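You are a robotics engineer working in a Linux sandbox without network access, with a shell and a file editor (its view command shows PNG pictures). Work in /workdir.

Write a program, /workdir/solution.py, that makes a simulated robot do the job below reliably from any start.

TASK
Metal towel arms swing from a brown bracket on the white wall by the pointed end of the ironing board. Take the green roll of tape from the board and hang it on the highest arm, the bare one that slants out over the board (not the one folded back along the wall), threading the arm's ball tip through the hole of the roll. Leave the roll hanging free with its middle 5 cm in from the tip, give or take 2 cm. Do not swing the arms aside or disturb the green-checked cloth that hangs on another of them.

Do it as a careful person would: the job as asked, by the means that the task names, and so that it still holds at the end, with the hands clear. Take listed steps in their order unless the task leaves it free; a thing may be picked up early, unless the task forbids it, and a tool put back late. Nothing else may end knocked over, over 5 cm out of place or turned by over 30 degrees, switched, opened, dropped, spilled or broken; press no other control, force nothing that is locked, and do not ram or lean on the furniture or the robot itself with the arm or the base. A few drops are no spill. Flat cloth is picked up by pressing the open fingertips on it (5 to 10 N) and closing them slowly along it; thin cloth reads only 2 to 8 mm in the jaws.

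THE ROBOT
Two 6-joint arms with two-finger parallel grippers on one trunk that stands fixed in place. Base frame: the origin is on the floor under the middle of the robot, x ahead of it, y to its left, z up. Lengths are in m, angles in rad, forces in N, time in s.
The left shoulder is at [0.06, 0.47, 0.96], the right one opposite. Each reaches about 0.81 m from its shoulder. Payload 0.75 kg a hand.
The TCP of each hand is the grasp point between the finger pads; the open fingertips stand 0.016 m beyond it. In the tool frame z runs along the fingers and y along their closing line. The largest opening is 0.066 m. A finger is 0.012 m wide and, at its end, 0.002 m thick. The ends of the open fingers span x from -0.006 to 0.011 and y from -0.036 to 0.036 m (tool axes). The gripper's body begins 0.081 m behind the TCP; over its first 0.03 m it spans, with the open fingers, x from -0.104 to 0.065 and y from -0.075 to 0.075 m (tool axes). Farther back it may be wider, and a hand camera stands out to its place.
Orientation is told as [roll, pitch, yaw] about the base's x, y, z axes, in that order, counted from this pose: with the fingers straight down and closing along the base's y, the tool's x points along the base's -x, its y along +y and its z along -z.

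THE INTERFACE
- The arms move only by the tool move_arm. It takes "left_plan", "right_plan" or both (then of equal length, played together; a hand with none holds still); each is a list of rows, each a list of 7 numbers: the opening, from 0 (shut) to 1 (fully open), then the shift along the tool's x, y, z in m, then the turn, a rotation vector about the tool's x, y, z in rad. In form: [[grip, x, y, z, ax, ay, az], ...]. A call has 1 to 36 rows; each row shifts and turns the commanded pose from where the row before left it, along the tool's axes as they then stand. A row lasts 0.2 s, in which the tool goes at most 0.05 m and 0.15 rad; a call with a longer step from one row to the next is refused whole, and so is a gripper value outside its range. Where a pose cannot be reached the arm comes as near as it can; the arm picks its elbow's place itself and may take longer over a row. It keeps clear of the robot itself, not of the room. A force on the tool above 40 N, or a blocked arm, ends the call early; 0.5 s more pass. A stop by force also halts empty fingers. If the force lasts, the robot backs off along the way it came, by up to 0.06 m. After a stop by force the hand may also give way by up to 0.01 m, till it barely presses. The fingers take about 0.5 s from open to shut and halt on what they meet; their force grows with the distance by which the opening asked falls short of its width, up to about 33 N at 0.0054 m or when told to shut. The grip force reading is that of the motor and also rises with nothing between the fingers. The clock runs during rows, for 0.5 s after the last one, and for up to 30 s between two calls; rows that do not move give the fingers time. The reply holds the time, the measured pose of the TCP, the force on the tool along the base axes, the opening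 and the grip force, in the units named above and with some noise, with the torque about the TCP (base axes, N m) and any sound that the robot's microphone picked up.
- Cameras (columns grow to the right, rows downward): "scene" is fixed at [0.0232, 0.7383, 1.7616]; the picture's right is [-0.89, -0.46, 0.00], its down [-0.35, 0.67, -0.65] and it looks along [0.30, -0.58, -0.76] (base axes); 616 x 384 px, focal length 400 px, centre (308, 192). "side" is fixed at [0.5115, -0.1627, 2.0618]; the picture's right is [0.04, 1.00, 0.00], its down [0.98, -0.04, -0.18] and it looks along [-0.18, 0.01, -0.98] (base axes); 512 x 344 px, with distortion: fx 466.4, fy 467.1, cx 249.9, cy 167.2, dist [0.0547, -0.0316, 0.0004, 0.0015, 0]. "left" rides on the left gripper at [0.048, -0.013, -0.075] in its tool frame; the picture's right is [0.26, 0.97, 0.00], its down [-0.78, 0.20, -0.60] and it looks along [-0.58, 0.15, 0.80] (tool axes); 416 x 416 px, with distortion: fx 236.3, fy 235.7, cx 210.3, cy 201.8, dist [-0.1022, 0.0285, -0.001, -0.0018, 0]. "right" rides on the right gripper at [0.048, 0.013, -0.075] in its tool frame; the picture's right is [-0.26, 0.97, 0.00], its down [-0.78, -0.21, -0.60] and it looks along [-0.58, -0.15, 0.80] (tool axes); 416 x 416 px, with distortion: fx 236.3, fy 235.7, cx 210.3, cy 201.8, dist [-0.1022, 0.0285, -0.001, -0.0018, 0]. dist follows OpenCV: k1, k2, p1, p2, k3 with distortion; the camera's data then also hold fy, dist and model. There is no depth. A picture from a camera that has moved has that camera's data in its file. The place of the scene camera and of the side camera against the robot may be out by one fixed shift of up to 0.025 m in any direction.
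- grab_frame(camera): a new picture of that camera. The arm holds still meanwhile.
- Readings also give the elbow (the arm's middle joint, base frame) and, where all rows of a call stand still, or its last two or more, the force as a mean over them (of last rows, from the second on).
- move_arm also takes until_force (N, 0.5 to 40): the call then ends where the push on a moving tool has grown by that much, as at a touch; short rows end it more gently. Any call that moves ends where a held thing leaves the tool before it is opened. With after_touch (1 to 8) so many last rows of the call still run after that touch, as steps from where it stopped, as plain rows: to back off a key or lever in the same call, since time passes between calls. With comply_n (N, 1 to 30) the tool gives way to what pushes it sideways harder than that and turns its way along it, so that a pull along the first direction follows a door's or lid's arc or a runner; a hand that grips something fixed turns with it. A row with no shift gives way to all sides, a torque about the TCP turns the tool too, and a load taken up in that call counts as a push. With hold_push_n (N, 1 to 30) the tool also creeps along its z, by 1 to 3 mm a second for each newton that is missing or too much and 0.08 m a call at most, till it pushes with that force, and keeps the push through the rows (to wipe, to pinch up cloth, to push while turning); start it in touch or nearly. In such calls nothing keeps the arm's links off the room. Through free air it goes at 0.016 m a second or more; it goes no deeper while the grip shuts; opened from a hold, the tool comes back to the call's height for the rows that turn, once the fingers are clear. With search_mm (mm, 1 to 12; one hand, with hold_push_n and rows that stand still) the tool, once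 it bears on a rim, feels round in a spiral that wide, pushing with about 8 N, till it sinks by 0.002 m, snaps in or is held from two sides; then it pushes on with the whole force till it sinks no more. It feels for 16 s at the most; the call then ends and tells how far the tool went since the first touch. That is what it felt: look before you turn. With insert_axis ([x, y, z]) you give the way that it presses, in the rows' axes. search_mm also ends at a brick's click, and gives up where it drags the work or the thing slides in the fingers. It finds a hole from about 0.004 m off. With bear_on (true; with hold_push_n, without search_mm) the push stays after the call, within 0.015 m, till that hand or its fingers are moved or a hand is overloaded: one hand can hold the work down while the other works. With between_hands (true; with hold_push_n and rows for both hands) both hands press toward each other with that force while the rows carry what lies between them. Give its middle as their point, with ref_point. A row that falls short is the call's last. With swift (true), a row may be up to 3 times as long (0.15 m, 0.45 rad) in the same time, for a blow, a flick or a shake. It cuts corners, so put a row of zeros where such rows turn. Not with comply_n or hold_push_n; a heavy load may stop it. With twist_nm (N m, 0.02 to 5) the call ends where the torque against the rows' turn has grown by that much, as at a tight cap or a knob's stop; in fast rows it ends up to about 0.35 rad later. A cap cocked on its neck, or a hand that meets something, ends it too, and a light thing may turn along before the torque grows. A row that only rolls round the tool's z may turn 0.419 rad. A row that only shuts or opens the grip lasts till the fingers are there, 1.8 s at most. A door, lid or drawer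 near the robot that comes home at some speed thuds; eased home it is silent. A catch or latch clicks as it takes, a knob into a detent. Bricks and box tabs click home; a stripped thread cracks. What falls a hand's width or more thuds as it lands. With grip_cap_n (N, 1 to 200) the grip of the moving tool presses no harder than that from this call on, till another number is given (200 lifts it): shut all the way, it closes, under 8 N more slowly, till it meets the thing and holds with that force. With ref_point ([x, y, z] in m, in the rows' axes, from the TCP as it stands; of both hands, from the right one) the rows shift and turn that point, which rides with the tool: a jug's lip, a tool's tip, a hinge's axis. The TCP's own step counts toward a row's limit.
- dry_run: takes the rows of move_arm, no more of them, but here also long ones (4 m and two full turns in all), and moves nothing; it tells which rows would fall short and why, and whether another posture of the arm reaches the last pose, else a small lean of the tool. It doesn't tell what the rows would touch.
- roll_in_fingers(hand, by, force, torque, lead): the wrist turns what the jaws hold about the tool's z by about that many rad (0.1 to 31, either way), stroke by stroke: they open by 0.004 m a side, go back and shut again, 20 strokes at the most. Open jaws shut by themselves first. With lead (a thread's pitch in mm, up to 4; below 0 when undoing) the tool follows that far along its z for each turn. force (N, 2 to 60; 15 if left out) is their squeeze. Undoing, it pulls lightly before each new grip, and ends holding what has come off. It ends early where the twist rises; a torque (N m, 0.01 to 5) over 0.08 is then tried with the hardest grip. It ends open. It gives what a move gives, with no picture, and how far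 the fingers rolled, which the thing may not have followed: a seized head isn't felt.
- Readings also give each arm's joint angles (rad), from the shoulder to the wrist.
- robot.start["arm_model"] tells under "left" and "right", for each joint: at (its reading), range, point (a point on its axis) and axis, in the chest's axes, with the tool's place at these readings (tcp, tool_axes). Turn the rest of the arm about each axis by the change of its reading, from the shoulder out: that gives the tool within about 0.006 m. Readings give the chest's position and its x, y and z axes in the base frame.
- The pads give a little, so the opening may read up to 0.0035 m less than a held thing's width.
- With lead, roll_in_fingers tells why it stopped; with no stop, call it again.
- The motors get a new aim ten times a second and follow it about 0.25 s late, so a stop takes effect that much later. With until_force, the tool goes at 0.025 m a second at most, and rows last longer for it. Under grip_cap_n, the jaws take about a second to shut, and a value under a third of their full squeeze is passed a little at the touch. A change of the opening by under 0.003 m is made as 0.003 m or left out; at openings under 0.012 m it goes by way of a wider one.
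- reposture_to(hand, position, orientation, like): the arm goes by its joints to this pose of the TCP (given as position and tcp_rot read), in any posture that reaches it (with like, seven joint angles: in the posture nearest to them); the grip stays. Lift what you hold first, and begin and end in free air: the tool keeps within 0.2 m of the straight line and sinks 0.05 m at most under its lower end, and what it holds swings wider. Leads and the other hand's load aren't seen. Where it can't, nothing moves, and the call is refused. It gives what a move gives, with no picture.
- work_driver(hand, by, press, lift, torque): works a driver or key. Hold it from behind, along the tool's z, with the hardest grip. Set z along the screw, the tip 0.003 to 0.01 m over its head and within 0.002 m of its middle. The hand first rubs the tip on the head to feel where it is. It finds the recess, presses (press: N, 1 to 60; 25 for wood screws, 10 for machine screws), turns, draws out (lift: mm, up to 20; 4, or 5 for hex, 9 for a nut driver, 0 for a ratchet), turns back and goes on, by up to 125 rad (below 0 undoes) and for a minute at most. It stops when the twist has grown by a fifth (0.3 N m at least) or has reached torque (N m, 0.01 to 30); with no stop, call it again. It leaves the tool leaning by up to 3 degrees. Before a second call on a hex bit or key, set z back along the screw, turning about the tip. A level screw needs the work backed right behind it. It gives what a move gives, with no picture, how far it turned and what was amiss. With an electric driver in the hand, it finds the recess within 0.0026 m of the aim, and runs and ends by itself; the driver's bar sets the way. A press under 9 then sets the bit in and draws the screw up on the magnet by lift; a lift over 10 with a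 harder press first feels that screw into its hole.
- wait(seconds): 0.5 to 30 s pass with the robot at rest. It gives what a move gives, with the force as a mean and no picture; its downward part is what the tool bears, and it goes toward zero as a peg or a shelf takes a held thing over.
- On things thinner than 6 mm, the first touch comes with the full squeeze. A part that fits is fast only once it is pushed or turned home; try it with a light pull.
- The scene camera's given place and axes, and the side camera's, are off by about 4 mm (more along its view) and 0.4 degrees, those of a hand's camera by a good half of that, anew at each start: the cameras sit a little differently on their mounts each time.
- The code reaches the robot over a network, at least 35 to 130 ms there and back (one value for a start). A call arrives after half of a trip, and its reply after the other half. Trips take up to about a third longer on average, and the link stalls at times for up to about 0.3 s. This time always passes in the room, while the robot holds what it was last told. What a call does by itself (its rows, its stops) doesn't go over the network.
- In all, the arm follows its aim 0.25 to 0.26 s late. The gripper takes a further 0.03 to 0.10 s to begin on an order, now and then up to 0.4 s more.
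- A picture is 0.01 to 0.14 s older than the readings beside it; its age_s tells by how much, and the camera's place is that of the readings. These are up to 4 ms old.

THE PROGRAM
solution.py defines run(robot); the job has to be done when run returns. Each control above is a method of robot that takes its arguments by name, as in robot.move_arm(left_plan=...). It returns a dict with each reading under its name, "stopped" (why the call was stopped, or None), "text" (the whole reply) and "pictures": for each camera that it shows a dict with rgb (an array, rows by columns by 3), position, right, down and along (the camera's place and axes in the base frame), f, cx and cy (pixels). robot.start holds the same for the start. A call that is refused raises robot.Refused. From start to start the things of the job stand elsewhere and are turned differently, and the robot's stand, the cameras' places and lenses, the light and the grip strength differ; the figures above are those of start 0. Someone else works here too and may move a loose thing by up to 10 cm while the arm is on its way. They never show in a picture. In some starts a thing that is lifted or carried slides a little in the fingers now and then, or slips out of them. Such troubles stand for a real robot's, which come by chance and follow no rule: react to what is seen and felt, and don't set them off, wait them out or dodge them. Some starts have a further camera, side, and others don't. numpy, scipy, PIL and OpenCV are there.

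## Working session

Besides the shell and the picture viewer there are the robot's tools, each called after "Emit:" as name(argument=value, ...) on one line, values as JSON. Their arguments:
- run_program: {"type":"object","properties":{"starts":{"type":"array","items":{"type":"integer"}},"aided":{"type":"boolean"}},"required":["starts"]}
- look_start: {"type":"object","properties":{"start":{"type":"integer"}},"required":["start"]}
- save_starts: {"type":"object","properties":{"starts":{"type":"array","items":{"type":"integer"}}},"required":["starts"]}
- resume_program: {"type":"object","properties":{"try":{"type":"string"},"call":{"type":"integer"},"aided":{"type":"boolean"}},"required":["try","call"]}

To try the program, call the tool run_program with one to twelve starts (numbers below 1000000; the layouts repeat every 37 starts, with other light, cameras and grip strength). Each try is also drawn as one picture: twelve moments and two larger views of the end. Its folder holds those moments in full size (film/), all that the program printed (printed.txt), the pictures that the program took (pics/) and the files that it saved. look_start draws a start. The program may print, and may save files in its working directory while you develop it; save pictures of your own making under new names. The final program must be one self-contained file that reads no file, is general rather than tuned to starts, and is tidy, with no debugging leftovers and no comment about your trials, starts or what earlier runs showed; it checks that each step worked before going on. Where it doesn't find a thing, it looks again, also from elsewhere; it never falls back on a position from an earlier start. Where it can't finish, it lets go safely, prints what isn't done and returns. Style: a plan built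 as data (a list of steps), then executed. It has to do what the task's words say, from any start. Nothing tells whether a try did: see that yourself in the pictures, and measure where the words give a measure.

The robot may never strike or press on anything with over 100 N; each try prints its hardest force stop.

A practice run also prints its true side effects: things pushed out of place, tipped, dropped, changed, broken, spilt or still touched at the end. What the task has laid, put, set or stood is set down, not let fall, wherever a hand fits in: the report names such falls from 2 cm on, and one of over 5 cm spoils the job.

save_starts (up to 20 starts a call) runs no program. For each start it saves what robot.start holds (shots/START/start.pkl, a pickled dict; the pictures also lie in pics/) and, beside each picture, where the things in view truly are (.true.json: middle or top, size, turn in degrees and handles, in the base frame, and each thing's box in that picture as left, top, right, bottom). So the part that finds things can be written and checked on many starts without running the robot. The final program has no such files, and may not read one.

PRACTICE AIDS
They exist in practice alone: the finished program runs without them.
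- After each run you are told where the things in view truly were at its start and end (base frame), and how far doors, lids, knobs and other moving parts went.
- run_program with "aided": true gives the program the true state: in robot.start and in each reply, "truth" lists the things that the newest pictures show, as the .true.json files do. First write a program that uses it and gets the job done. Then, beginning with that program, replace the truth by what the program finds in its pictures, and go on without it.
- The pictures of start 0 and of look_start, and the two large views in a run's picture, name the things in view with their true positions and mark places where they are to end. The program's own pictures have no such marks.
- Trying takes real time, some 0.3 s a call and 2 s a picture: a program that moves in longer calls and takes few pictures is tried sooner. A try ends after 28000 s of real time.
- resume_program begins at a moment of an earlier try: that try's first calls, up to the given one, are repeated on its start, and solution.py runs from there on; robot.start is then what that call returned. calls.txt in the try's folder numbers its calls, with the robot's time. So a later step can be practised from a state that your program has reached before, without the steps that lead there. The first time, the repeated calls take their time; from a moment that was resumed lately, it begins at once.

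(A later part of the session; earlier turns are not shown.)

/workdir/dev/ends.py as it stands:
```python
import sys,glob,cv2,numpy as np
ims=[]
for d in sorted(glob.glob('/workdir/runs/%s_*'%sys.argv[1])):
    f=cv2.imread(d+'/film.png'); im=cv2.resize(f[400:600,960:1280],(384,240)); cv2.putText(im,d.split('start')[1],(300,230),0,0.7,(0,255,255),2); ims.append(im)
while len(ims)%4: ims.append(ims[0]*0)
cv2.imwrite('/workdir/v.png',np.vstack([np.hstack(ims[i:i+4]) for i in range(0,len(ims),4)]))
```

View /workdir/v.png

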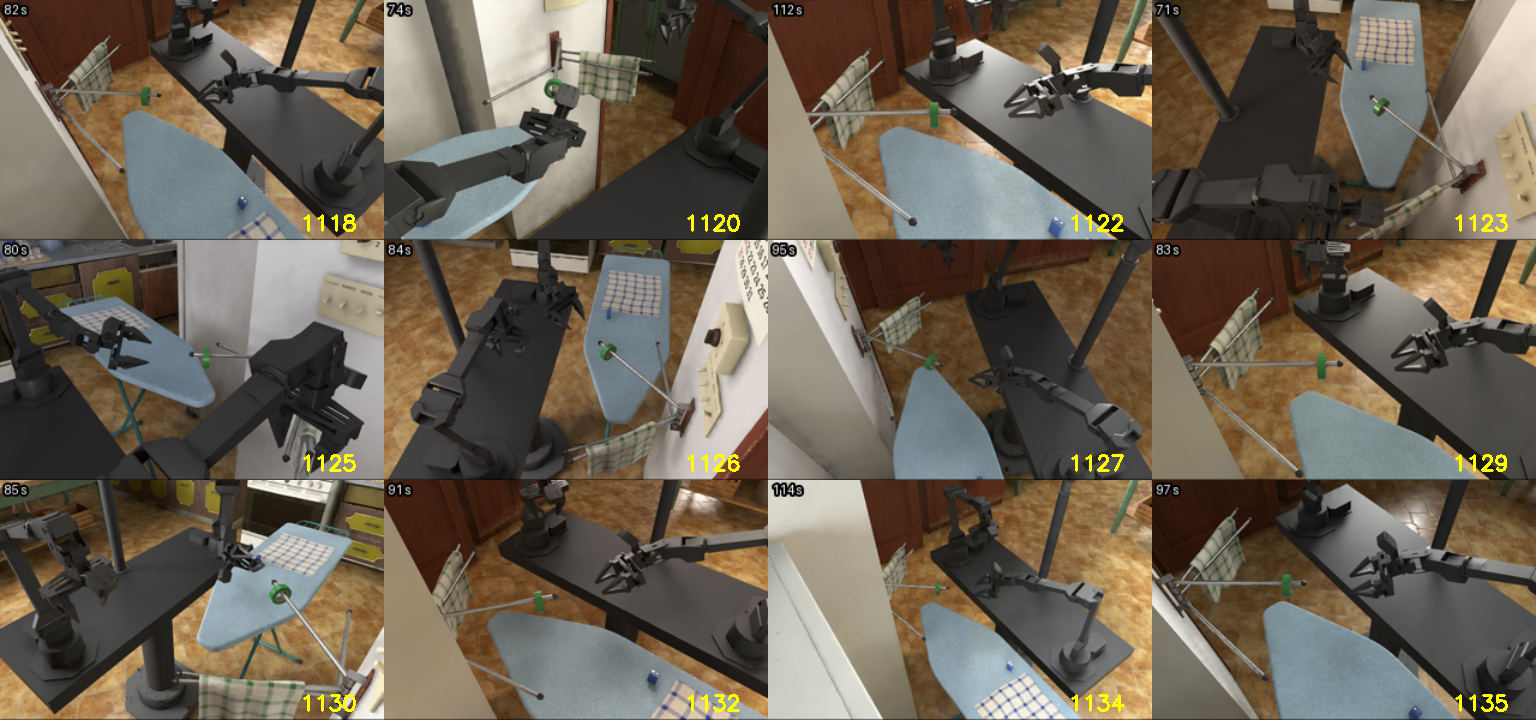

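Emit:
run_program(starts=[1136,1139,1143,1145,2220,2231,2234,2238,2257,2268,2271,2223])

```text
start 1136: the program ran to its end; ended at 83 s after 54 calls; force stops 0; side effects: none; picture: runs/014_start1136/film.png
truly, at the start (base frame, m): insulating tape middle [0.56, 0.251, 0.889], turned 138.0 degrees; pot cloth middle [0.506, -0.384, 0.952], its own corners [[0.589, -0.302, 0.864], [0.413, -0.432, 0.85], [0.42, -0.462, 0.873], [0.601, -0.327, 0.857]], 14% lying open; top towel arm middle [0.544, -0.165, 1.07], turned to 42.0 degrees (shut 0.0, open 122.0); block battery middle [0.42, 0.33, 0.904], turned -90.0 degrees; second towel arm middle [0.525, -0.347, 1.01], turned to 110.0 degrees (shut 0.0, open 122.0); lowest towel arm middle [0.641, -0.109, 0.98], turned to 2.0 degrees (shut 0.0, open 122.0); third towel arm middle [0.535, -0.363, 1.04], turned to 117.0 degrees (shut 0.0, open 122.0)
truly, at the end (base frame, m): insulating tape middle [0.422, -0.064, 1.058], turned 52.0 degrees; pot cloth middle [0.506, -0.384, 0.952], its own corners [[0.589, -0.302, 0.864], [0.413, -0.432, 0.85], [0.42, -0.462, 0.873], [0.601, -0.327, 0.857]], 14% lying open; top towel arm middle [0.544, -0.165, 1.07], turned to 42.0 degrees (shut 0.0, open 122.0); block battery middle [0.42, 0.33, 0.904], turned -90.0 degrees; second towel arm middle [0.525, -0.347, 1.01], turned to 110.0 degrees (shut 0.0, open 122.0); lowest towel arm middle [0.641, -0.109, 0.98], turned to 2.0 degrees (shut 0.0, open 122.0); third towel arm middle [0.535, -0.363, 1.04], turned to 117.0 degrees (shut 0.0, open 122.0)
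truly, parts that move: top towel arm turns from 0 (shut) to 122 (open) degrees: 42 at the start, 42 to 42 on the way, 42 at the end; second towel arm turns from 0 (shut) to 122 (open) degrees: 110 at the start, 110 to 110 on the way, 110 at the end; lowest towel arm turns from 0 (shut) to 122 (open) degrees: 2 at the start, 2 to 2 on the way, 2 at the end; third towel arm turns from 0 (shut) to 122 (open) degrees: 117 at the start, 117 to 117 on the way, 117 at the end; pendant lamp switch turns from 50 (shut) to 0 (open) degrees: 50 at the start, 50 to 50 on the way, 50 at the end; table lamp switch turns from 50 (shut) to 0 (open) degrees: 50 at the start, 50 to 50 on the way, 50 at the end
The roll hangs 0.053 m in from the tip.

start 1139: the program ran to its end; ended at 90 s after 57 calls; force stops 0; side effects: none; picture: runs/014_start1139/film.png
truly, at the start (base frame, m): insulating tape middle [0.544, 0.219, 0.889], turned -103.0 degrees; pot cloth middle [0.506, -0.434, 0.952], its own corners [[0.589, -0.352, 0.864], [0.413, -0.482, 0.85], [0.42, -0.512, 0.873], [0.601, -0.377, 0.857]], 14% lying open; top towel arm middle [0.544, -0.215, 1.07], turned to 42.0 degrees (shut 0.0, open 122.0); block battery middle [0.35, 0.339, 0.904], turned -90.0 degrees; second towel arm middle [0.525, -0.397, 1.01], turned to 110.0 degrees (shut 0.0, open 122.0); third towel arm middle [0.535, -0.413, 1.04], turned to 117.0 degrees (shut 0.0, open 122.0); lowest towel arm middle [0.641, -0.159, 0.98], turned to 2.0 degrees (shut 0.0, open 122.0)
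truly, at the end (base frame, m): insulating tape middle [0.423, -0.113, 1.059], turned 50.0 degrees; pot cloth middle [0.506, -0.434, 0.952], its own corners [[0.589, -0.352, 0.864], [0.413, -0.482, 0.85], [0.42, -0.512, 0.873], [0.601, -0.377, 0.857]], 14% lying open; top towel arm middle [0.544, -0.215, 1.07], turned to 42.0 degrees (shut 0.0, open 122.0); block battery middle [0.35, 0.339, 0.904], turned -90.0 degrees; lowest towel arm middle [0.641, -0.159, 0.98], turned to 2.0 degrees (shut 0.0, open 122.0)
truly, parts that move: top towel arm turns from 0 (shut) to 122 (open) degrees: 42 at the start, 42 to 42 on the way, 42 at the end; second towel arm turns from 0 (shut) to 122 (open) degrees: 110 at the start, 110 to 110 on the way, 110 at the end; third towel arm turns from 0 (shut) to 122 (open) degrees: 117 at the start, 117 to 117 on the way, 117 at the end; lowest towel arm turns from 0 (shut) to 122 (open) degrees: 2 at the start, 2 to 2 on the way, 2 at the end; pendant lamp switch turns from 50 (shut) to 0 (open) degrees: 50 at the start, 50 to 50 on the way, 50 at the end; wall lamp switch turns from 50 (shut) to 0 (open) degrees: 50 at the start, 50 to 50 on the way, 50 at the end; table lamp switch turns from 50 (shut) to 0 (open) degrees: 50 at the start, 50 to 50 on the way, 50 at the end
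Could not pick up the roll: the roll has moved.
The roll hangs 0.056 m in from the tip.

start 1143: the program ran to its end; ended at 85 s after 54 calls; force stops 0; side effects: none; picture: runs/014_start1143/film.png
truly, at the start (base frame, m): insulating tape middle [0.574, 0.187, 0.889], turned -29.0 degrees; pot cloth middle [0.506, -0.384, 0.952], its own corners [[0.589, -0.302, 0.864], [0.413, -0.432, 0.85], [0.42, -0.462, 0.873], [0.601, -0.327, 0.857]], 14% lying open; top towel arm middle [0.544, -0.165, 1.07], turned to 42.0 degrees (shut 0.0, open 122.0); block battery middle [0.437, 0.33, 0.904], turned -90.0 degrees; second towel arm middle [0.525, -0.347, 1.01], turned to 110.0 degrees (shut 0.0, open 122.0); third towel arm middle [0.535, -0.363, 1.04], turned to 117.0 degrees (shut 0.0, open 122.0); lowest towel arm middle [0.641, -0.109, 0.98], turned to 2.0 degrees (shut 0.0, open 122.0)
truly, at the end (base frame, m): insulating tape middle [0.423, -0.063, 1.058], turned -129.0 degrees; pot cloth middle [0.506, -0.384, 0.952], its own corners [[0.589, -0.302, 0.864], [0.413, -0.432, 0.85], [0.42, -0.462, 0.873], [0.601, -0.327, 0.857]], 14% lying open; top towel arm middle [0.544, -0.165, 1.07], turned to 42.0 degrees (shut 0.0, open 122.0); block battery middle [0.437, 0.33, 0.904], turned -90.0 degrees; lowest towel arm middle [0.641, -0.109, 0.98], turned to 2.0 degrees (shut 0.0, open 122.0)
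truly, parts that move: top towel arm turns from 0 (shut) to 122 (open) degrees: 42 at the start, 42 to 42 on the way, 42 at the end; second towel arm turns from 0 (shut) to 122 (open) degrees: 110 at the start, 110 to 110 on the way, 110 at the end; third towel arm turns from 0 (shut) to 122 (open) degrees: 117 at the start, 117 to 117 on the way, 117 at the end; lowest towel arm turns from 0 (shut) to 122 (open) degrees: 2 at the start, 2 to 2 on the way, 2 at the end; pendant lamp switch turns from 50 (shut) to 0 (open) degrees: 50 at the start, 50 to 50 on the way, 50 at the end; wall lamp switch turns from 50 (shut) to 0 (open) degrees: 50 at the start, 50 to 50 on the way, 50 at the end; table lamp switch turns from 50 (shut) to 0 (open) degrees: 50 at the start, 50 to 50 on the way, 50 at the end
The roll hangs 0.055 m in from the tip.

start 1145: the program ran to its end; ended at 129 s after 84 calls; force stops 0; side effects: none; picture: runs/014_start1145/film.png
truly, at the start (base frame, m): insulating tape middle [0.509, 0.269, 0.889], turned -176.0 degrees; pot cloth middle [0.506, -0.384, 0.952], its own corners [[0.589, -0.303, 0.864], [0.413, -0.432, 0.85], [0.42, -0.462, 0.873], [0.601, -0.328, 0.857]], 14% lying open; top towel arm middle [0.544, -0.165, 1.07], turned to 42.0 degrees (shut 0.0, open 122.0); block battery middle [0.35, 0.418, 0.904], turned -90.0 degrees; second towel arm middle [0.525, -0.347, 1.01], turned to 110.0 degrees (shut 0.0, open 122.0); third towel arm middle [0.535, -0.364, 1.04], turned to 117.0 degrees (shut 0.0, open 122.0); lowest towel arm middle [0.641, -0.11, 0.98], turned to 2.0 degrees (shut 0.0, open 122.0)
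truly, at the end (base frame, m): insulating tape middle [0.422, -0.064, 1.059], turned 51.0 degrees; pot cloth middle [0.506, -0.384, 0.952], its own corners [[0.589, -0.303, 0.864], [0.413, -0.432, 0.85], [0.42, -0.462, 0.873], [0.601, -0.328, 0.857]], 14% lying open; top towel arm middle [0.544, -0.165, 1.07], turned to 42.0 degrees (shut 0.0, open 122.0); lowest towel arm middle [0.641, -0.11, 0.98], turned to 2.0 degrees (shut 0.0, open 122.0); block battery middle [0.35, 0.418, 0.904], turned -90.0 degrees
truly, parts that move: top towel arm turns from 0 (shut) to 122 (open) degrees: 42 at the start, 42 to 42 on the way, 42 at the end; second towel arm turns from 0 (shut) to 122 (open) degrees: 110 at the start, 110 to 110 on the way, 110 at the end; third towel arm turns from 0 (shut) to 122 (open) degrees: 117 at the start, 117 to 117 on the way, 117 at the end; lowest towel arm turns from 0 (shut) to 122 (open) degrees: 2 at the start, 2 to 2 on the way, 2 at the end; pendant lamp switch turns from 50 (shut) to 0 (open) degrees: 50 at the start, 50 to 50 on the way, 50 at the end; wall lamp switch turns from 50 (shut) to 0 (open) degrees: 50 at the start, 50 to 50 on the way, 50 at the end; table lamp switch turns from 50 (shut) to 0 (open) degrees: 50 at the start, 50 to 50 on the way, 50 at the end
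The rack or the roll is not in sight.
Could not pick up the roll: the roll has moved.
The roll hangs 0.054 m in from the tip.

start 2220: the program ran to its end; ended at 99 s after 66 calls; force stops 0; side effects: none; picture: runs/014_start2220/film.png
truly, at the start (base frame, m): insulating tape middle [0.576, 0.059, 0.889], turned 89.0 degrees; pot cloth middle [0.506, -0.484, 0.952], its own corners [[0.589, -0.403, 0.864], [0.413, -0.532, 0.85], [0.42, -0.562, 0.873], [0.601, -0.428, 0.857]], 14% lying open; top towel arm middle [0.544, -0.265, 1.07], turned to 42.0 degrees (shut 0.0, open 122.0); lowest towel arm middle [0.641, -0.21, 0.98], turned to 2.0 degrees (shut 0.0, open 122.0); second towel arm middle [0.525, -0.447, 1.01], turned to 110.0 degrees (shut 0.0, open 122.0); third towel arm middle [0.535, -0.464, 1.04], turned to 117.0 degrees (shut 0.0, open 122.0); tray cloth middle [0.546, 0.449, 0.88], its own corners [[0.401, 0.627, 0.88], [0.4, 0.285, 0.88], [0.682, 0.276, 0.88], [0.683, 0.618, 0.88]], 100% lying open; pendant lamp switch middle [0.682, -0.358, 1.245], turned to 50.0 degrees (shut 50.0, open 0.0)
truly, at the end (base frame, m): insulating tape middle [0.424, -0.163, 1.058], turned 50.0 degrees; pot cloth middle [0.506, -0.484, 0.952], its own corners [[0.589, -0.403, 0.864], [0.413, -0.532, 0.85], [0.42, -0.562, 0.873], [0.601, -0.428, 0.857]], 14% lying open; top towel arm middle [0.544, -0.265, 1.07], turned to 41.9 degrees (shut 0.0, open 122.0); second towel arm middle [0.525, -0.447, 1.01], turned to 110.0 degrees (shut 0.0, open 122.0); block battery middle [0.446, 0.23, 0.904], turned -90.0 degrees; third towel arm middle [0.535, -0.464, 1.04], turned to 117.0 degrees (shut 0.0, open 122.0); lowest towel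 arm middle [0.641, -0.21, 0.98], turned to 2.0 degrees (shut 0.0, open 122.0)
truly, parts that move: top towel arm turns from 0 (shut) to 122 (open) degrees: 42 at the start, 41.9 to 42 on the way, 41.9 at the end; lowest towel arm turns from 0 (shut) to 122 (open) degrees: 2 at the start, 2 to 2 on the way, 2 at the end; second towel arm turns from 0 (shut) to 122 (open) degrees: 110 at the start, 110 to 110 on the way, 110 at the end; third towel arm turns from 0 (shut) to 122 (open) degrees: 117 at the start, 117 to 117 on the way, 117 at the end; pendant lamp switch turns from 50 (shut) to 0 (open) degrees: 50 at the start, 50 to 50 on the way, 50 at the end
Could not pick up the roll: the roll has moved.
The roll hangs 0.055 m in from the tip.

start 2231: the program ran to its end; ended at 108 s after 61 calls; force stops 0; side effects: none; picture: runs/014_start2231/film.png
truly, at the start (base frame, m): insulating tape middle [0.66, 0.181, 0.889], turned 133.0 degrees; pot cloth middle [0.556, -0.434, 0.952], its own corners [[0.639, -0.352, 0.864], [0.463, -0.482, 0.85], [0.47, -0.512, 0.873], [0.651, -0.377, 0.857]], 14% lying open; top towel arm middle [0.594, -0.215, 1.07], turned to 42.0 degrees (shut 0.0, open 122.0); second towel arm middle [0.575, -0.397, 1.01], turned to 110.0 degrees (shut 0.0, open 122.0); tray cloth middle [0.575, 0.499, 0.88], its own corners [[0.43, 0.677, 0.88], [0.429, 0.335, 0.88], [0.711, 0.327, 0.88], [0.712, 0.668, 0.88]], 100% lying open
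truly, at the end (base frame, m): insulating tape middle [0.474, -0.115, 1.058], turned 51.0 degrees; pot cloth middle [0.556, -0.434, 0.952], its own corners [[0.639, -0.352, 0.864], [0.463, -0.482, 0.85], [0.47, -0.512, 0.873], [0.651, -0.377, 0.857]], 14% lying open; top towel arm middle [0.594, -0.215, 1.07], turned to 42.0 degrees (shut 0.0, open 122.0); block battery middle [0.475, 0.28, 0.904], turned -90.0 degrees; lowest towel arm middle [0.691, -0.159, 0.98], turned to 2.0 degrees (shut 0.0, open 122.0); second towel arm middle [0.575, -0.397, 1.01], turned to 110.0 degrees (shut 0.0, open 122.0); third towel arm middle [0.585, -0.413, 1.04], turned to 117.0 degrees (shut 0.0, open 122.0)
truly, parts that move: top towel arm turns from 0 (shut) to 122 (open) degrees: 42 at the start, 42 to 42 on the way, 42 at the end; second towel arm turns from 0 (shut) to 122 (open) degrees: 110 at the start, 110 to 110 on the way, 110 at the end; third towel arm turns from 0 (shut) to 122 (open) degrees: 117 at the start, 117 to 117 on the way, 117 at the end; lowest towel arm turns from 0 (shut) to 122 (open) degrees: 2 at the start, 2 to 2 on the way, 2 at the end; pendant lamp switch turns from 50 (shut) to 0 (open) degrees: 50 at the start, 50 to 50 on the way, 50 at the end; wall lamp switch turns from 50 (shut) to 0 (open) degrees: 50 at the start, 50 to 50 on the way, 50 at the end; table lamp switch turns from 50 (shut) to 0 (open) degrees: 50 at the start, 50 to 50 on the way, 50 at the end
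Could not pick up the roll: the roll has moved.
The roll hangs 0.056 m in from the tip.

start 2234: the program ran to its end; ended at 84 s after 54 calls; force stops 0; side effects: none; picture: runs/014_start2234/film.png
truly, at the start (base frame, m): insulating tape middle [0.686, 0.228, 0.889], turned -61.0 degrees; pot cloth middle [0.37, -0.342, 0.953], its own corners [[0.482, -0.325, 0.85], [0.276, -0.316, 0.837], [0.249, -0.341, 0.881], [0.477, -0.37, 0.877]], 15% lying open; second towel arm middle [0.409, -0.334, 1.01], turned to 110.1 degrees (shut 0.0, open 122.0); third towel arm middle [0.405, -0.352, 1.04], turned to 116.9 degrees (shut 0.0, open 122.0); top towel arm middle [0.551, -0.219, 1.07], turned to 42.0 degrees (shut 0.0, open 122.0); pendant lamp switch middle [0.583, -0.382, 1.245], turned to 50.0 degrees (shut 50.0, open 0.0); lowest towel arm middle [0.659, -0.247, 0.98], turned to 2.0 degrees (shut 0.0, open 122.0)
truly, at the end (base frame, m): insulating tape middle [0.536, -0.063, 1.058], turned 5.0 degrees; pot cloth middle [0.37, -0.342, 0.953], its own corners [[0.482, -0.325, 0.85], [0.276, -0.316, 0.837], [0.249, -0.341, 0.881], [0.477, -0.37, 0.877]], 15% lying open; third towel arm middle [0.405, -0.352, 1.04], turned to 116.9 degrees (shut 0.0, open 122.0); second towel arm middle [0.409, -0.334, 1.01], turned to 110.1 degrees (shut 0.0, open 122.0); top towel arm middle [0.551, -0.219, 1.07], turned to 42.0 degrees (shut 0.0, open 122.0); block battery middle [0.657, 0.376, 0.904], turned -135.0 degrees; pantry lamp switch middle [0.481, -0.484, 1.255], turned to 0.0 degrees (shut 50.0, open 0.0); table lamp switch middle [0.515, -0.45, 1.245], turned to 50.0 degrees (shut 50.0, open 0.0); wall lamp switch middle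 [0.549, -0.416, 1.245], turned to 50.0 degrees (shut 50.0, open 0.0); lowest towel arm middle [0.659, -0.247, 0.98], turned to 2.0 degrees (shut 0.0, open 122.0); pendant lamp switch middle [0.583, -0.382, 1.245], turned to 50.0 degrees (shut 50.0, open 0.0); ironing board middle [0.777, 0.355, 0.439], turned -135.0 degrees
truly, parts that move: second towel arm turns from 0 (shut) to 122 (open) degrees: 110.1 at the start, 110.1 to 110.1 on the way, 110.1 at the end; third towel arm turns from 0 (shut) to 122 (open) degrees: 116.9 at the start, 116.9 to 116.9 on the way, 116.9 at the end; top towel arm turns from 0 (shut) to 122 (open) degrees: 42 at the start, 42 to 42 on the way, 42 at the end; pendant lamp switch turns from 50 (shut) to 0 (open) degrees: 50 at the start, 50 to 50 on the way, 50 at the end; lowest towel arm turns from 0 (shut) to 122 (open) degrees: 2 at the start, 2 to 2 on the way, 2 at the end; pantry lamp switch turns from 50 (shut) to 0 (open) degrees: 0 at the start, 0 to 0 on the way, 0 at the end; table lamp switch turns from 50 (shut) to 0 (open) degrees: 50 at the start, 50 to 50 on the way, 50 at the end; wall lamp switch turns from 50 (shut) to 0 (open) degrees: 50 at the start, 50 to 50 on the way, 50 at the end
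The roll hangs 0.055 m in from the tip.

start 2238: the program ran to its end; ended at 96 s after 53 calls; force stops 0; side effects: none; picture: runs/014_start2238/film.png
truly, at the start (base frame, m): insulating tape middle [0.64, 0.206, 0.889], turned -89.0 degrees; pot cloth middle [0.37, -0.413, 0.953], its own corners [[0.482, -0.397, 0.85], [0.276, -0.387, 0.837], [0.249, -0.413, 0.881], [0.477, -0.441, 0.877]], 15% lying open; top towel arm middle [0.551, -0.289, 1.07], turned to 42.0 degrees (shut 0.0, open 122.0); second towel arm middle [0.409, -0.404, 1.01], turned to 110.1 degrees (shut 0.0, open 122.0); third towel arm middle [0.405, -0.423, 1.04], turned to 116.9 degrees (shut 0.0, open 122.0)
truly, at the end (base frame, m): insulating tape middle [0.537, -0.133, 1.059], turned -176.0 degrees; pot cloth middle [0.37, -0.413, 0.953], its own corners [[0.482, -0.397, 0.85], [0.276, -0.387, 0.837], [0.249, -0.413, 0.881], [0.477, -0.441, 0.877]], 15% lying open; block battery middle [0.641, 0.321, 0.904], turned -135.0 degrees; top towel arm middle [0.551, -0.289, 1.07], turned to 42.0 degrees (shut 0.0, open 122.0); second towel arm middle [0.409, -0.404, 1.01], turned to 110.1 degrees (shut 0.0, open 122.0); third towel arm middle [0.405, -0.423, 1.04], turned to 116.9 degrees (shut 0.0, open 122.0); lowest towel arm middle [0.658, -0.318, 0.98], turned to 2.0 degrees (shut 0.0, open 122.0); ironing board middle [0.761, 0.3, 0.439], turned -135.0 degrees
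truly, parts that move: top towel arm turns from 0 (shut) to 122 (open) degrees: 42 at the start, 42 to 42 on the way, 42 at the end; second towel arm turns from 0 (shut) to 122 (open) degrees: 110.1 at the start, 110.1 to 110.1 on the way, 110.1 at the end; third towel arm turns from 0 (shut) to 122 (open) degrees: 116.9 at the start, 116.9 to 116.9 on the way, 116.9 at the end; lowest towel arm turns from 0 (shut) to 122 (open) degrees: 2 at the start, 2 to 2 on the way, 2 at the end
The roll hangs 0.056 m in from the tip.

start 2257: the program ran to its end; ended at 91 s after 55 calls; force stops 0; side effects: none; picture: runs/014_start2257/film.png
truly, at the start (base frame, m): insulating tape middle [0.576, 0.059, 0.889], turned 89.0 degrees; pot cloth middle [0.506, -0.484, 0.952], its own corners [[0.589, -0.403, 0.864], [0.413, -0.532, 0.85], [0.42, -0.562, 0.873], [0.601, -0.428, 0.857]], 14% lying open; top towel arm middle [0.544, -0.265, 1.07], turned to 42.0 degrees (shut 0.0, open 122.0); tray cloth middle [0.546, 0.449, 0.88], its own corners [[0.401, 0.627, 0.88], [0.4, 0.285, 0.88], [0.682, 0.276, 0.88], [0.683, 0.618, 0.88]], 100% lying open; lowest towel arm middle [0.641, -0.21, 0.98], turned to 2.0 degrees (shut 0.0, open 122.0); second towel arm middle [0.525, -0.447, 1.01], turned to 110.0 degrees (shut 0.0, open 122.0); third towel arm middle [0.535, -0.464, 1.04], turned to 117.0 degrees (shut 0.0, open 122.0)
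truly, at the end (base frame, m): insulating tape middle [0.425, -0.164, 1.058], turned 50.0 degrees; pot cloth middle [0.506, -0.484, 0.952], its own corners [[0.589, -0.403, 0.864], [0.413, -0.532, 0.85], [0.42, -0.562, 0.873], [0.601, -0.428, 0.857]], 14% lying open; top towel arm middle [0.544, -0.265, 1.07], turned to 42.0 degrees (shut 0.0, open 122.0); block battery middle [0.446, 0.23, 0.904], turned -90.0 degrees; second towel arm middle [0.525, -0.447, 1.01], turned to 110.0 degrees (shut 0.0, open 122.0); lowest towel arm middle [0.641, -0.21, 0.98], turned to 2.0 degrees (shut 0.0, open 122.0); third towel arm middle [0.535, -0.464, 1.04], turned to 117.0 degrees (shut 0.0, open 122.0)
truly, parts that move: top towel arm turns from 0 (shut) to 122 (open) degrees: 42 at the start, 42 to 42 on the way, 42 at the end; lowest towel arm turns from 0 (shut) to 122 (open) degrees: 2 at the start, 2 to 2 on the way, 2 at the end; second towel arm turns from 0 (shut) to 122 (open) degrees: 110 at the start, 110 to 110 on the way, 110 at the end; third towel arm turns from 0 (shut) to 122 (open) degrees: 117 at the start, 117 to 117 on the way, 117 at the end; pendant lamp switch turns from 50 (shut) to 0 (open) degrees: 50 at the start, 50 to 50 on the way, 50 at the end; wall lamp switch turns from 50 (shut) to 0 (open) degrees: 50 at the start, 50 to 50 on the way, 50 at the end; table lamp switch turns from 50 (shut) to 0 (open) degrees: 50 at the start, 50 to 50 on the way, 50 at the end
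The roll hangs 0.055 m in from the tip.

start 2268: the program ran to its end; ended at 86 s after 52 calls; force stops 0; side effects: none; picture: runs/014_start2268/film.png
truly, at the start (base frame, m): insulating tape middle [0.66, 0.181, 0.889], turned 133.0 degrees; pot cloth middle [0.556, -0.434, 0.952], its own corners [[0.639, -0.353, 0.864], [0.463, -0.482, 0.85], [0.47, -0.512, 0.873], [0.651, -0.378, 0.857]], 14% lying open; top towel arm middle [0.594, -0.215, 1.07], turned to 42.0 degrees (shut 0.0, open 122.0); second towel arm middle [0.575, -0.397, 1.01], turned to 110.0 degrees (shut 0.0, open 122.0); tray cloth middle [0.575, 0.499, 0.88], its own corners [[0.43, 0.677, 0.88], [0.429, 0.335, 0.88], [0.711, 0.326, 0.88], [0.712, 0.668, 0.88]], 100% lying open
truly, at the end (base frame, m): insulating tape middle [0.473, -0.113, 1.058], turned 50.0 degrees; pot cloth middle [0.556, -0.434, 0.952], its own corners [[0.639, -0.353, 0.864], [0.463, -0.482, 0.85], [0.47, -0.512, 0.873], [0.651, -0.378, 0.857]], 14% lying open; top towel arm middle [0.594, -0.216, 1.07], turned to 42.1 degrees (shut 0.0, open 122.0); block battery middle [0.475, 0.28, 0.904], turned -90.0 degrees; lowest towel arm middle [0.691, -0.16, 0.98], turned to 2.0 degrees (shut 0.0, open 122.0); second towel arm middle [0.575, -0.397, 1.01], turned to 110.0 degrees (shut 0.0, open 122.0)
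truly, parts that move: top towel arm turns from 0 (shut) to 122 (open) degrees: 42 at the start, 42 to 42.1 on the way, 42.1 at the end; second towel arm turns from 0 (shut) to 122 (open) degrees: 110 at the start, 110 to 110 on the way, 110 at the end; lowest towel arm turns from 0 (shut) to 122 (open) degrees: 2 at the start, 2 to 2 on the way, 2 at the end; third towel arm turns from 0 (shut) to 122 (open) degrees: 117 at the start, 117 to 117 on the way, 117 at the end; pendant lamp switch turns from 50 (shut) to 0 (open) degrees: 50 at the start, 50 to 50 on the way, 50 at the end
The roll hangs 0.054 m in from the tip.

start 2271: the program ran to its end; ended at 81 s after 53 calls; force stops 0; side effects: none; picture: runs/014_start2271/film.png
truly, at the start (base frame, m): insulating tape middle [0.686, 0.228, 0.889], turned -61.0 degrees; pot cloth middle [0.37, -0.342, 0.953], its own corners [[0.482, -0.325, 0.85], [0.275, -0.316, 0.837], [0.249, -0.341, 0.881], [0.477, -0.37, 0.877]], 15% lying open; second towel arm middle [0.409, -0.334, 1.01], turned to 110.1 degrees (shut 0.0, open 122.0); third towel arm middle [0.405, -0.352, 1.04], turned to 116.9 degrees (shut 0.0, open 122.0); top towel arm middle [0.551, -0.219, 1.07], turned to 42.0 degrees (shut 0.0, open 122.0); lowest towel arm middle [0.658, -0.248, 0.98], turned to 2.0 degrees (shut 0.0, open 122.0)
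truly, at the end (base frame, m): insulating tape middle [0.537, -0.062, 1.059], turned 6.0 degrees; pot cloth middle [0.37, -0.342, 0.953], its own corners [[0.482, -0.325, 0.85], [0.275, -0.316, 0.837], [0.249, -0.341, 0.881], [0.477, -0.37, 0.877]], 15% lying open; third towel arm middle [0.405, -0.352, 1.04], turned to 116.9 degrees (shut 0.0, open 122.0); second towel arm middle [0.409, -0.334, 1.01], turned to 110.1 degrees (shut 0.0, open 122.0); top towel arm middle [0.551, -0.219, 1.07], turned to 42.0 degrees (shut 0.0, open 122.0); block battery middle [0.657, 0.375, 0.904], turned -135.0 degrees; pantry lamp switch middle [0.481, -0.484, 1.255], turned to 0.0 degrees (shut 50.0, open 0.0); table lamp switch middle [0.515, -0.45, 1.245], turned to 50.0 degrees (shut 50.0, open 0.0); wall lamp switch middle [0.549, -0.416, 1.245], turned to 50.0 degrees (shut 50.0, open 0.0); lowest towel arm middle [0.658, -0.248, 0.98], turned to 2.0 degrees (shut 0.0, open 122.0); pendant lamp switch middle [0.583, -0.382, 1.245], turned to 50.0 degrees (shut 50.0, open 0.0); ironing board middle [0.777, 0.355, 0.439], turned -135.0 degrees
truly, parts that move: second towel arm turns from 0 (shut) to 122 (open) degrees: 110.1 at the start, 110.1 to 110.1 on the way, 110.1 at the end; third towel arm turns from 0 (shut) to 122 (open) degrees: 116.9 at the start, 116.9 to 116.9 on the way, 116.9 at the end; top towel arm turns from 0 (shut) to 122 (open) degrees: 42 at the start, 42 to 42 on the way, 42 at the end; lowest towel arm turns from 0 (shut) to 122 (open) degrees: 2 at the start, 2 to 2 on the way, 2 at the end; pantry lamp switch turns from 50 (shut) to 0 (open) degrees: 0 at the start, 0 to 0 on the way, 0 at the end; pendant lamp switch turns from 50 (shut) to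 0 (open) degrees: 50 at the start, 50 to 50 on the way, 50 at the end; table lamp switch turns from 50 (shut) to 0 (open) degrees: 50 at the start, 50 to 50 on the way, 50 at the end; wall lamp switch turns from 50 (shut) to 0 (open) degrees: 50 at the start, 50 to 50 on the way, 50 at the end
The roll hangs 0.055 m in from the tip.

start 2223: the program ran to its end; ended at 138 s after 99 calls; force stops 0; side effects: none; picture: runs/014_start2223/film.png
truly, at the start (base frame, m): insulating tape middle [0.428, 0.193, 0.889], turned -139.0 degrees; pot cloth middle [0.506, -0.584, 0.952], its own corners [[0.589, -0.503, 0.864], [0.413, -0.632, 0.85], [0.42, -0.662, 0.873], [0.601, -0.528, 0.857]], 14% lying open; block battery middle [0.35, 0.321, 0.904], turned -90.0 degrees; top towel arm middle [0.544, -0.365, 1.07], turned to 42.0 degrees (shut 0.0, open 122.0); tray cloth middle [0.45, 0.54, 0.88], its own corners [[0.305, 0.718, 0.88], [0.304, 0.376, 0.88], [0.586, 0.368, 0.88], [0.587, 0.709, 0.88]], 100% lying open; ironing board middle [0.45, 0.391, 0.439], turned -90.0 degrees; lowest towel arm middle [0.641, -0.31, 0.98], turned to 2.0 degrees (shut 0.0, open 122.0); second towel arm middle [0.525, -0.547, 1.01], turned to 110.0 degrees (shut 0.0, open 122.0); third towel arm middle [0.535, -0.564, 1.04], turned to 117.0 degrees (shut 0.0, open 122.0)
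truly, at the end (base frame, m): insulating tape middle [0.423, -0.262, 1.058], turned -131.0 degrees; pot cloth middle [0.506, -0.584, 0.952], its own corners [[0.589, -0.503, 0.864], [0.413, -0.632, 0.85], [0.42, -0.662, 0.873], [0.601, -0.528, 0.857]], 14% lying open; block battery middle [0.35, 0.321, 0.904], turned -90.0 degrees; top towel arm middle [0.544, -0.365, 1.07], turned to 42.0 degrees (shut 0.0, open 122.0); ironing board middle [0.45, 0.391, 0.439], turned -90.0 degrees; lowest towel arm middle [0.641, -0.31, 0.98], turned to 2.0 degrees (shut 0.0, open 122.0); tray cloth middle [0.45, 0.54, 0.88], its own corners [[0.305, 0.718, 0.88], [0.304, 0.376, 0.88], [0.586, 0.368, 0.88], [0.587, 0.709, 0.88]], 100% lying open
truly, parts that move: top towel arm turns from 0 (shut) to 122 (open) degrees: 42 at the start, 42 to 42 on the way, 42 at the end; lowest towel arm turns from 0 (shut) to 122 (open) degrees: 2 at the start, 2 to 2 on the way, 2 at the end; second towel arm turns from 0 (shut) to 122 (open) degrees: 110 at the start, 110 to 110 on the way, 110 at the end; third towel arm turns from 0 (shut) to 122 (open) degrees: 117 at the start, 117 to 117 on the way, 117 at the end; pendant lamp switch turns from 50 (shut) to 0 (open) degrees: 50 at the start, 50 to 50 on the way, 50 at the end; wall lamp switch turns from 50 (shut) to 0 (open) degrees: 50 at the start, 50 to 50 on the way, 50 at the end; table lamp switch turns from 50 (shut) to 0 (open) degrees: 50 at the start, 50 to 50 on the way, 50 at the end
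Could not pick up the roll: the roll has moved.
The roll hangs 0.054 m in from the tip.
```

```bash
cd /workdir && python3 -m py_compile solution.py && wc -l solution.py && grep -nE "truth|open\(|pickle|imwrite|\.save\(" solution.py; python3 dev/ends.py 014; ls -la solution.py v.png
```

```text
1195 solution.py
-rw-r--r-- 1 agent agent   58120 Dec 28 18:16 solution.py
-rw-r--r-- 1 agent agent 1541500 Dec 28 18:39 v.png
```

View /workdir/v.png

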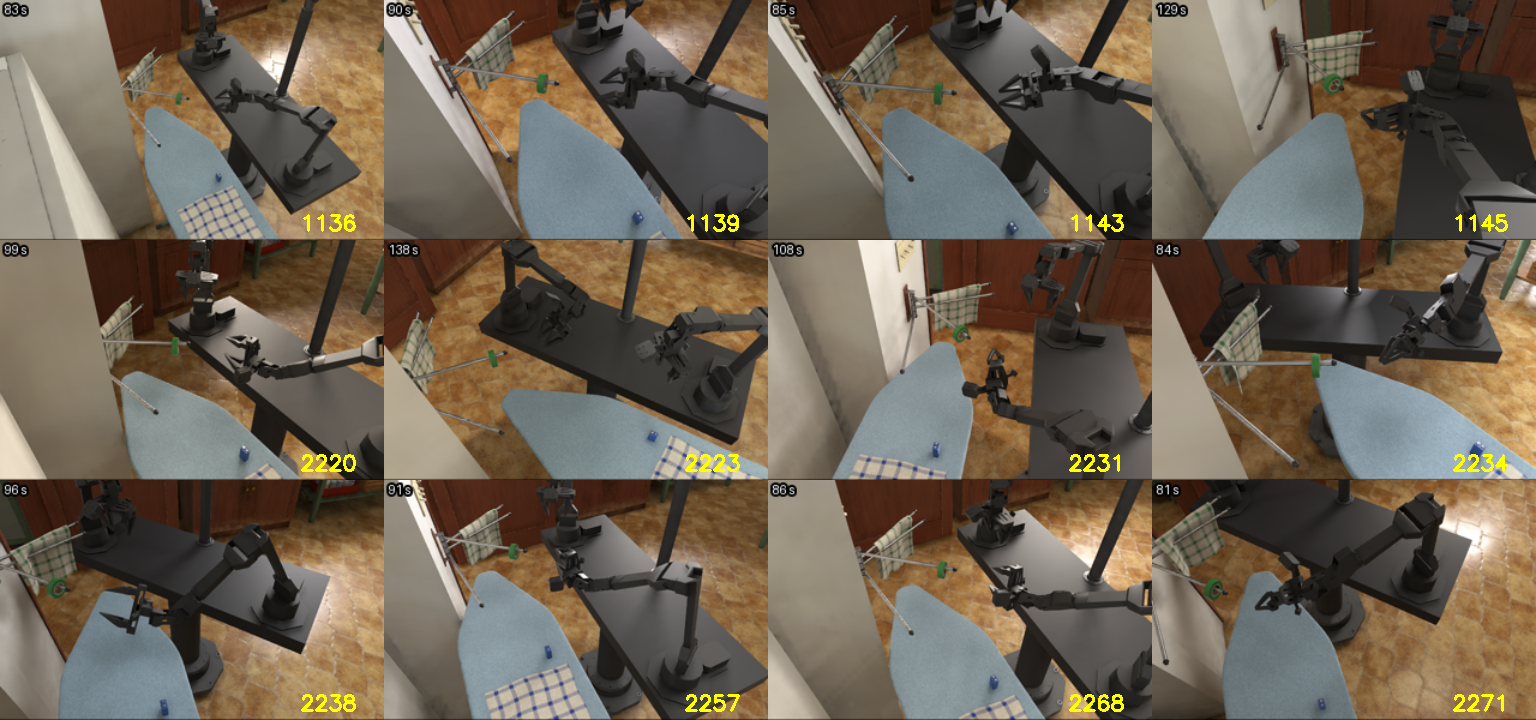

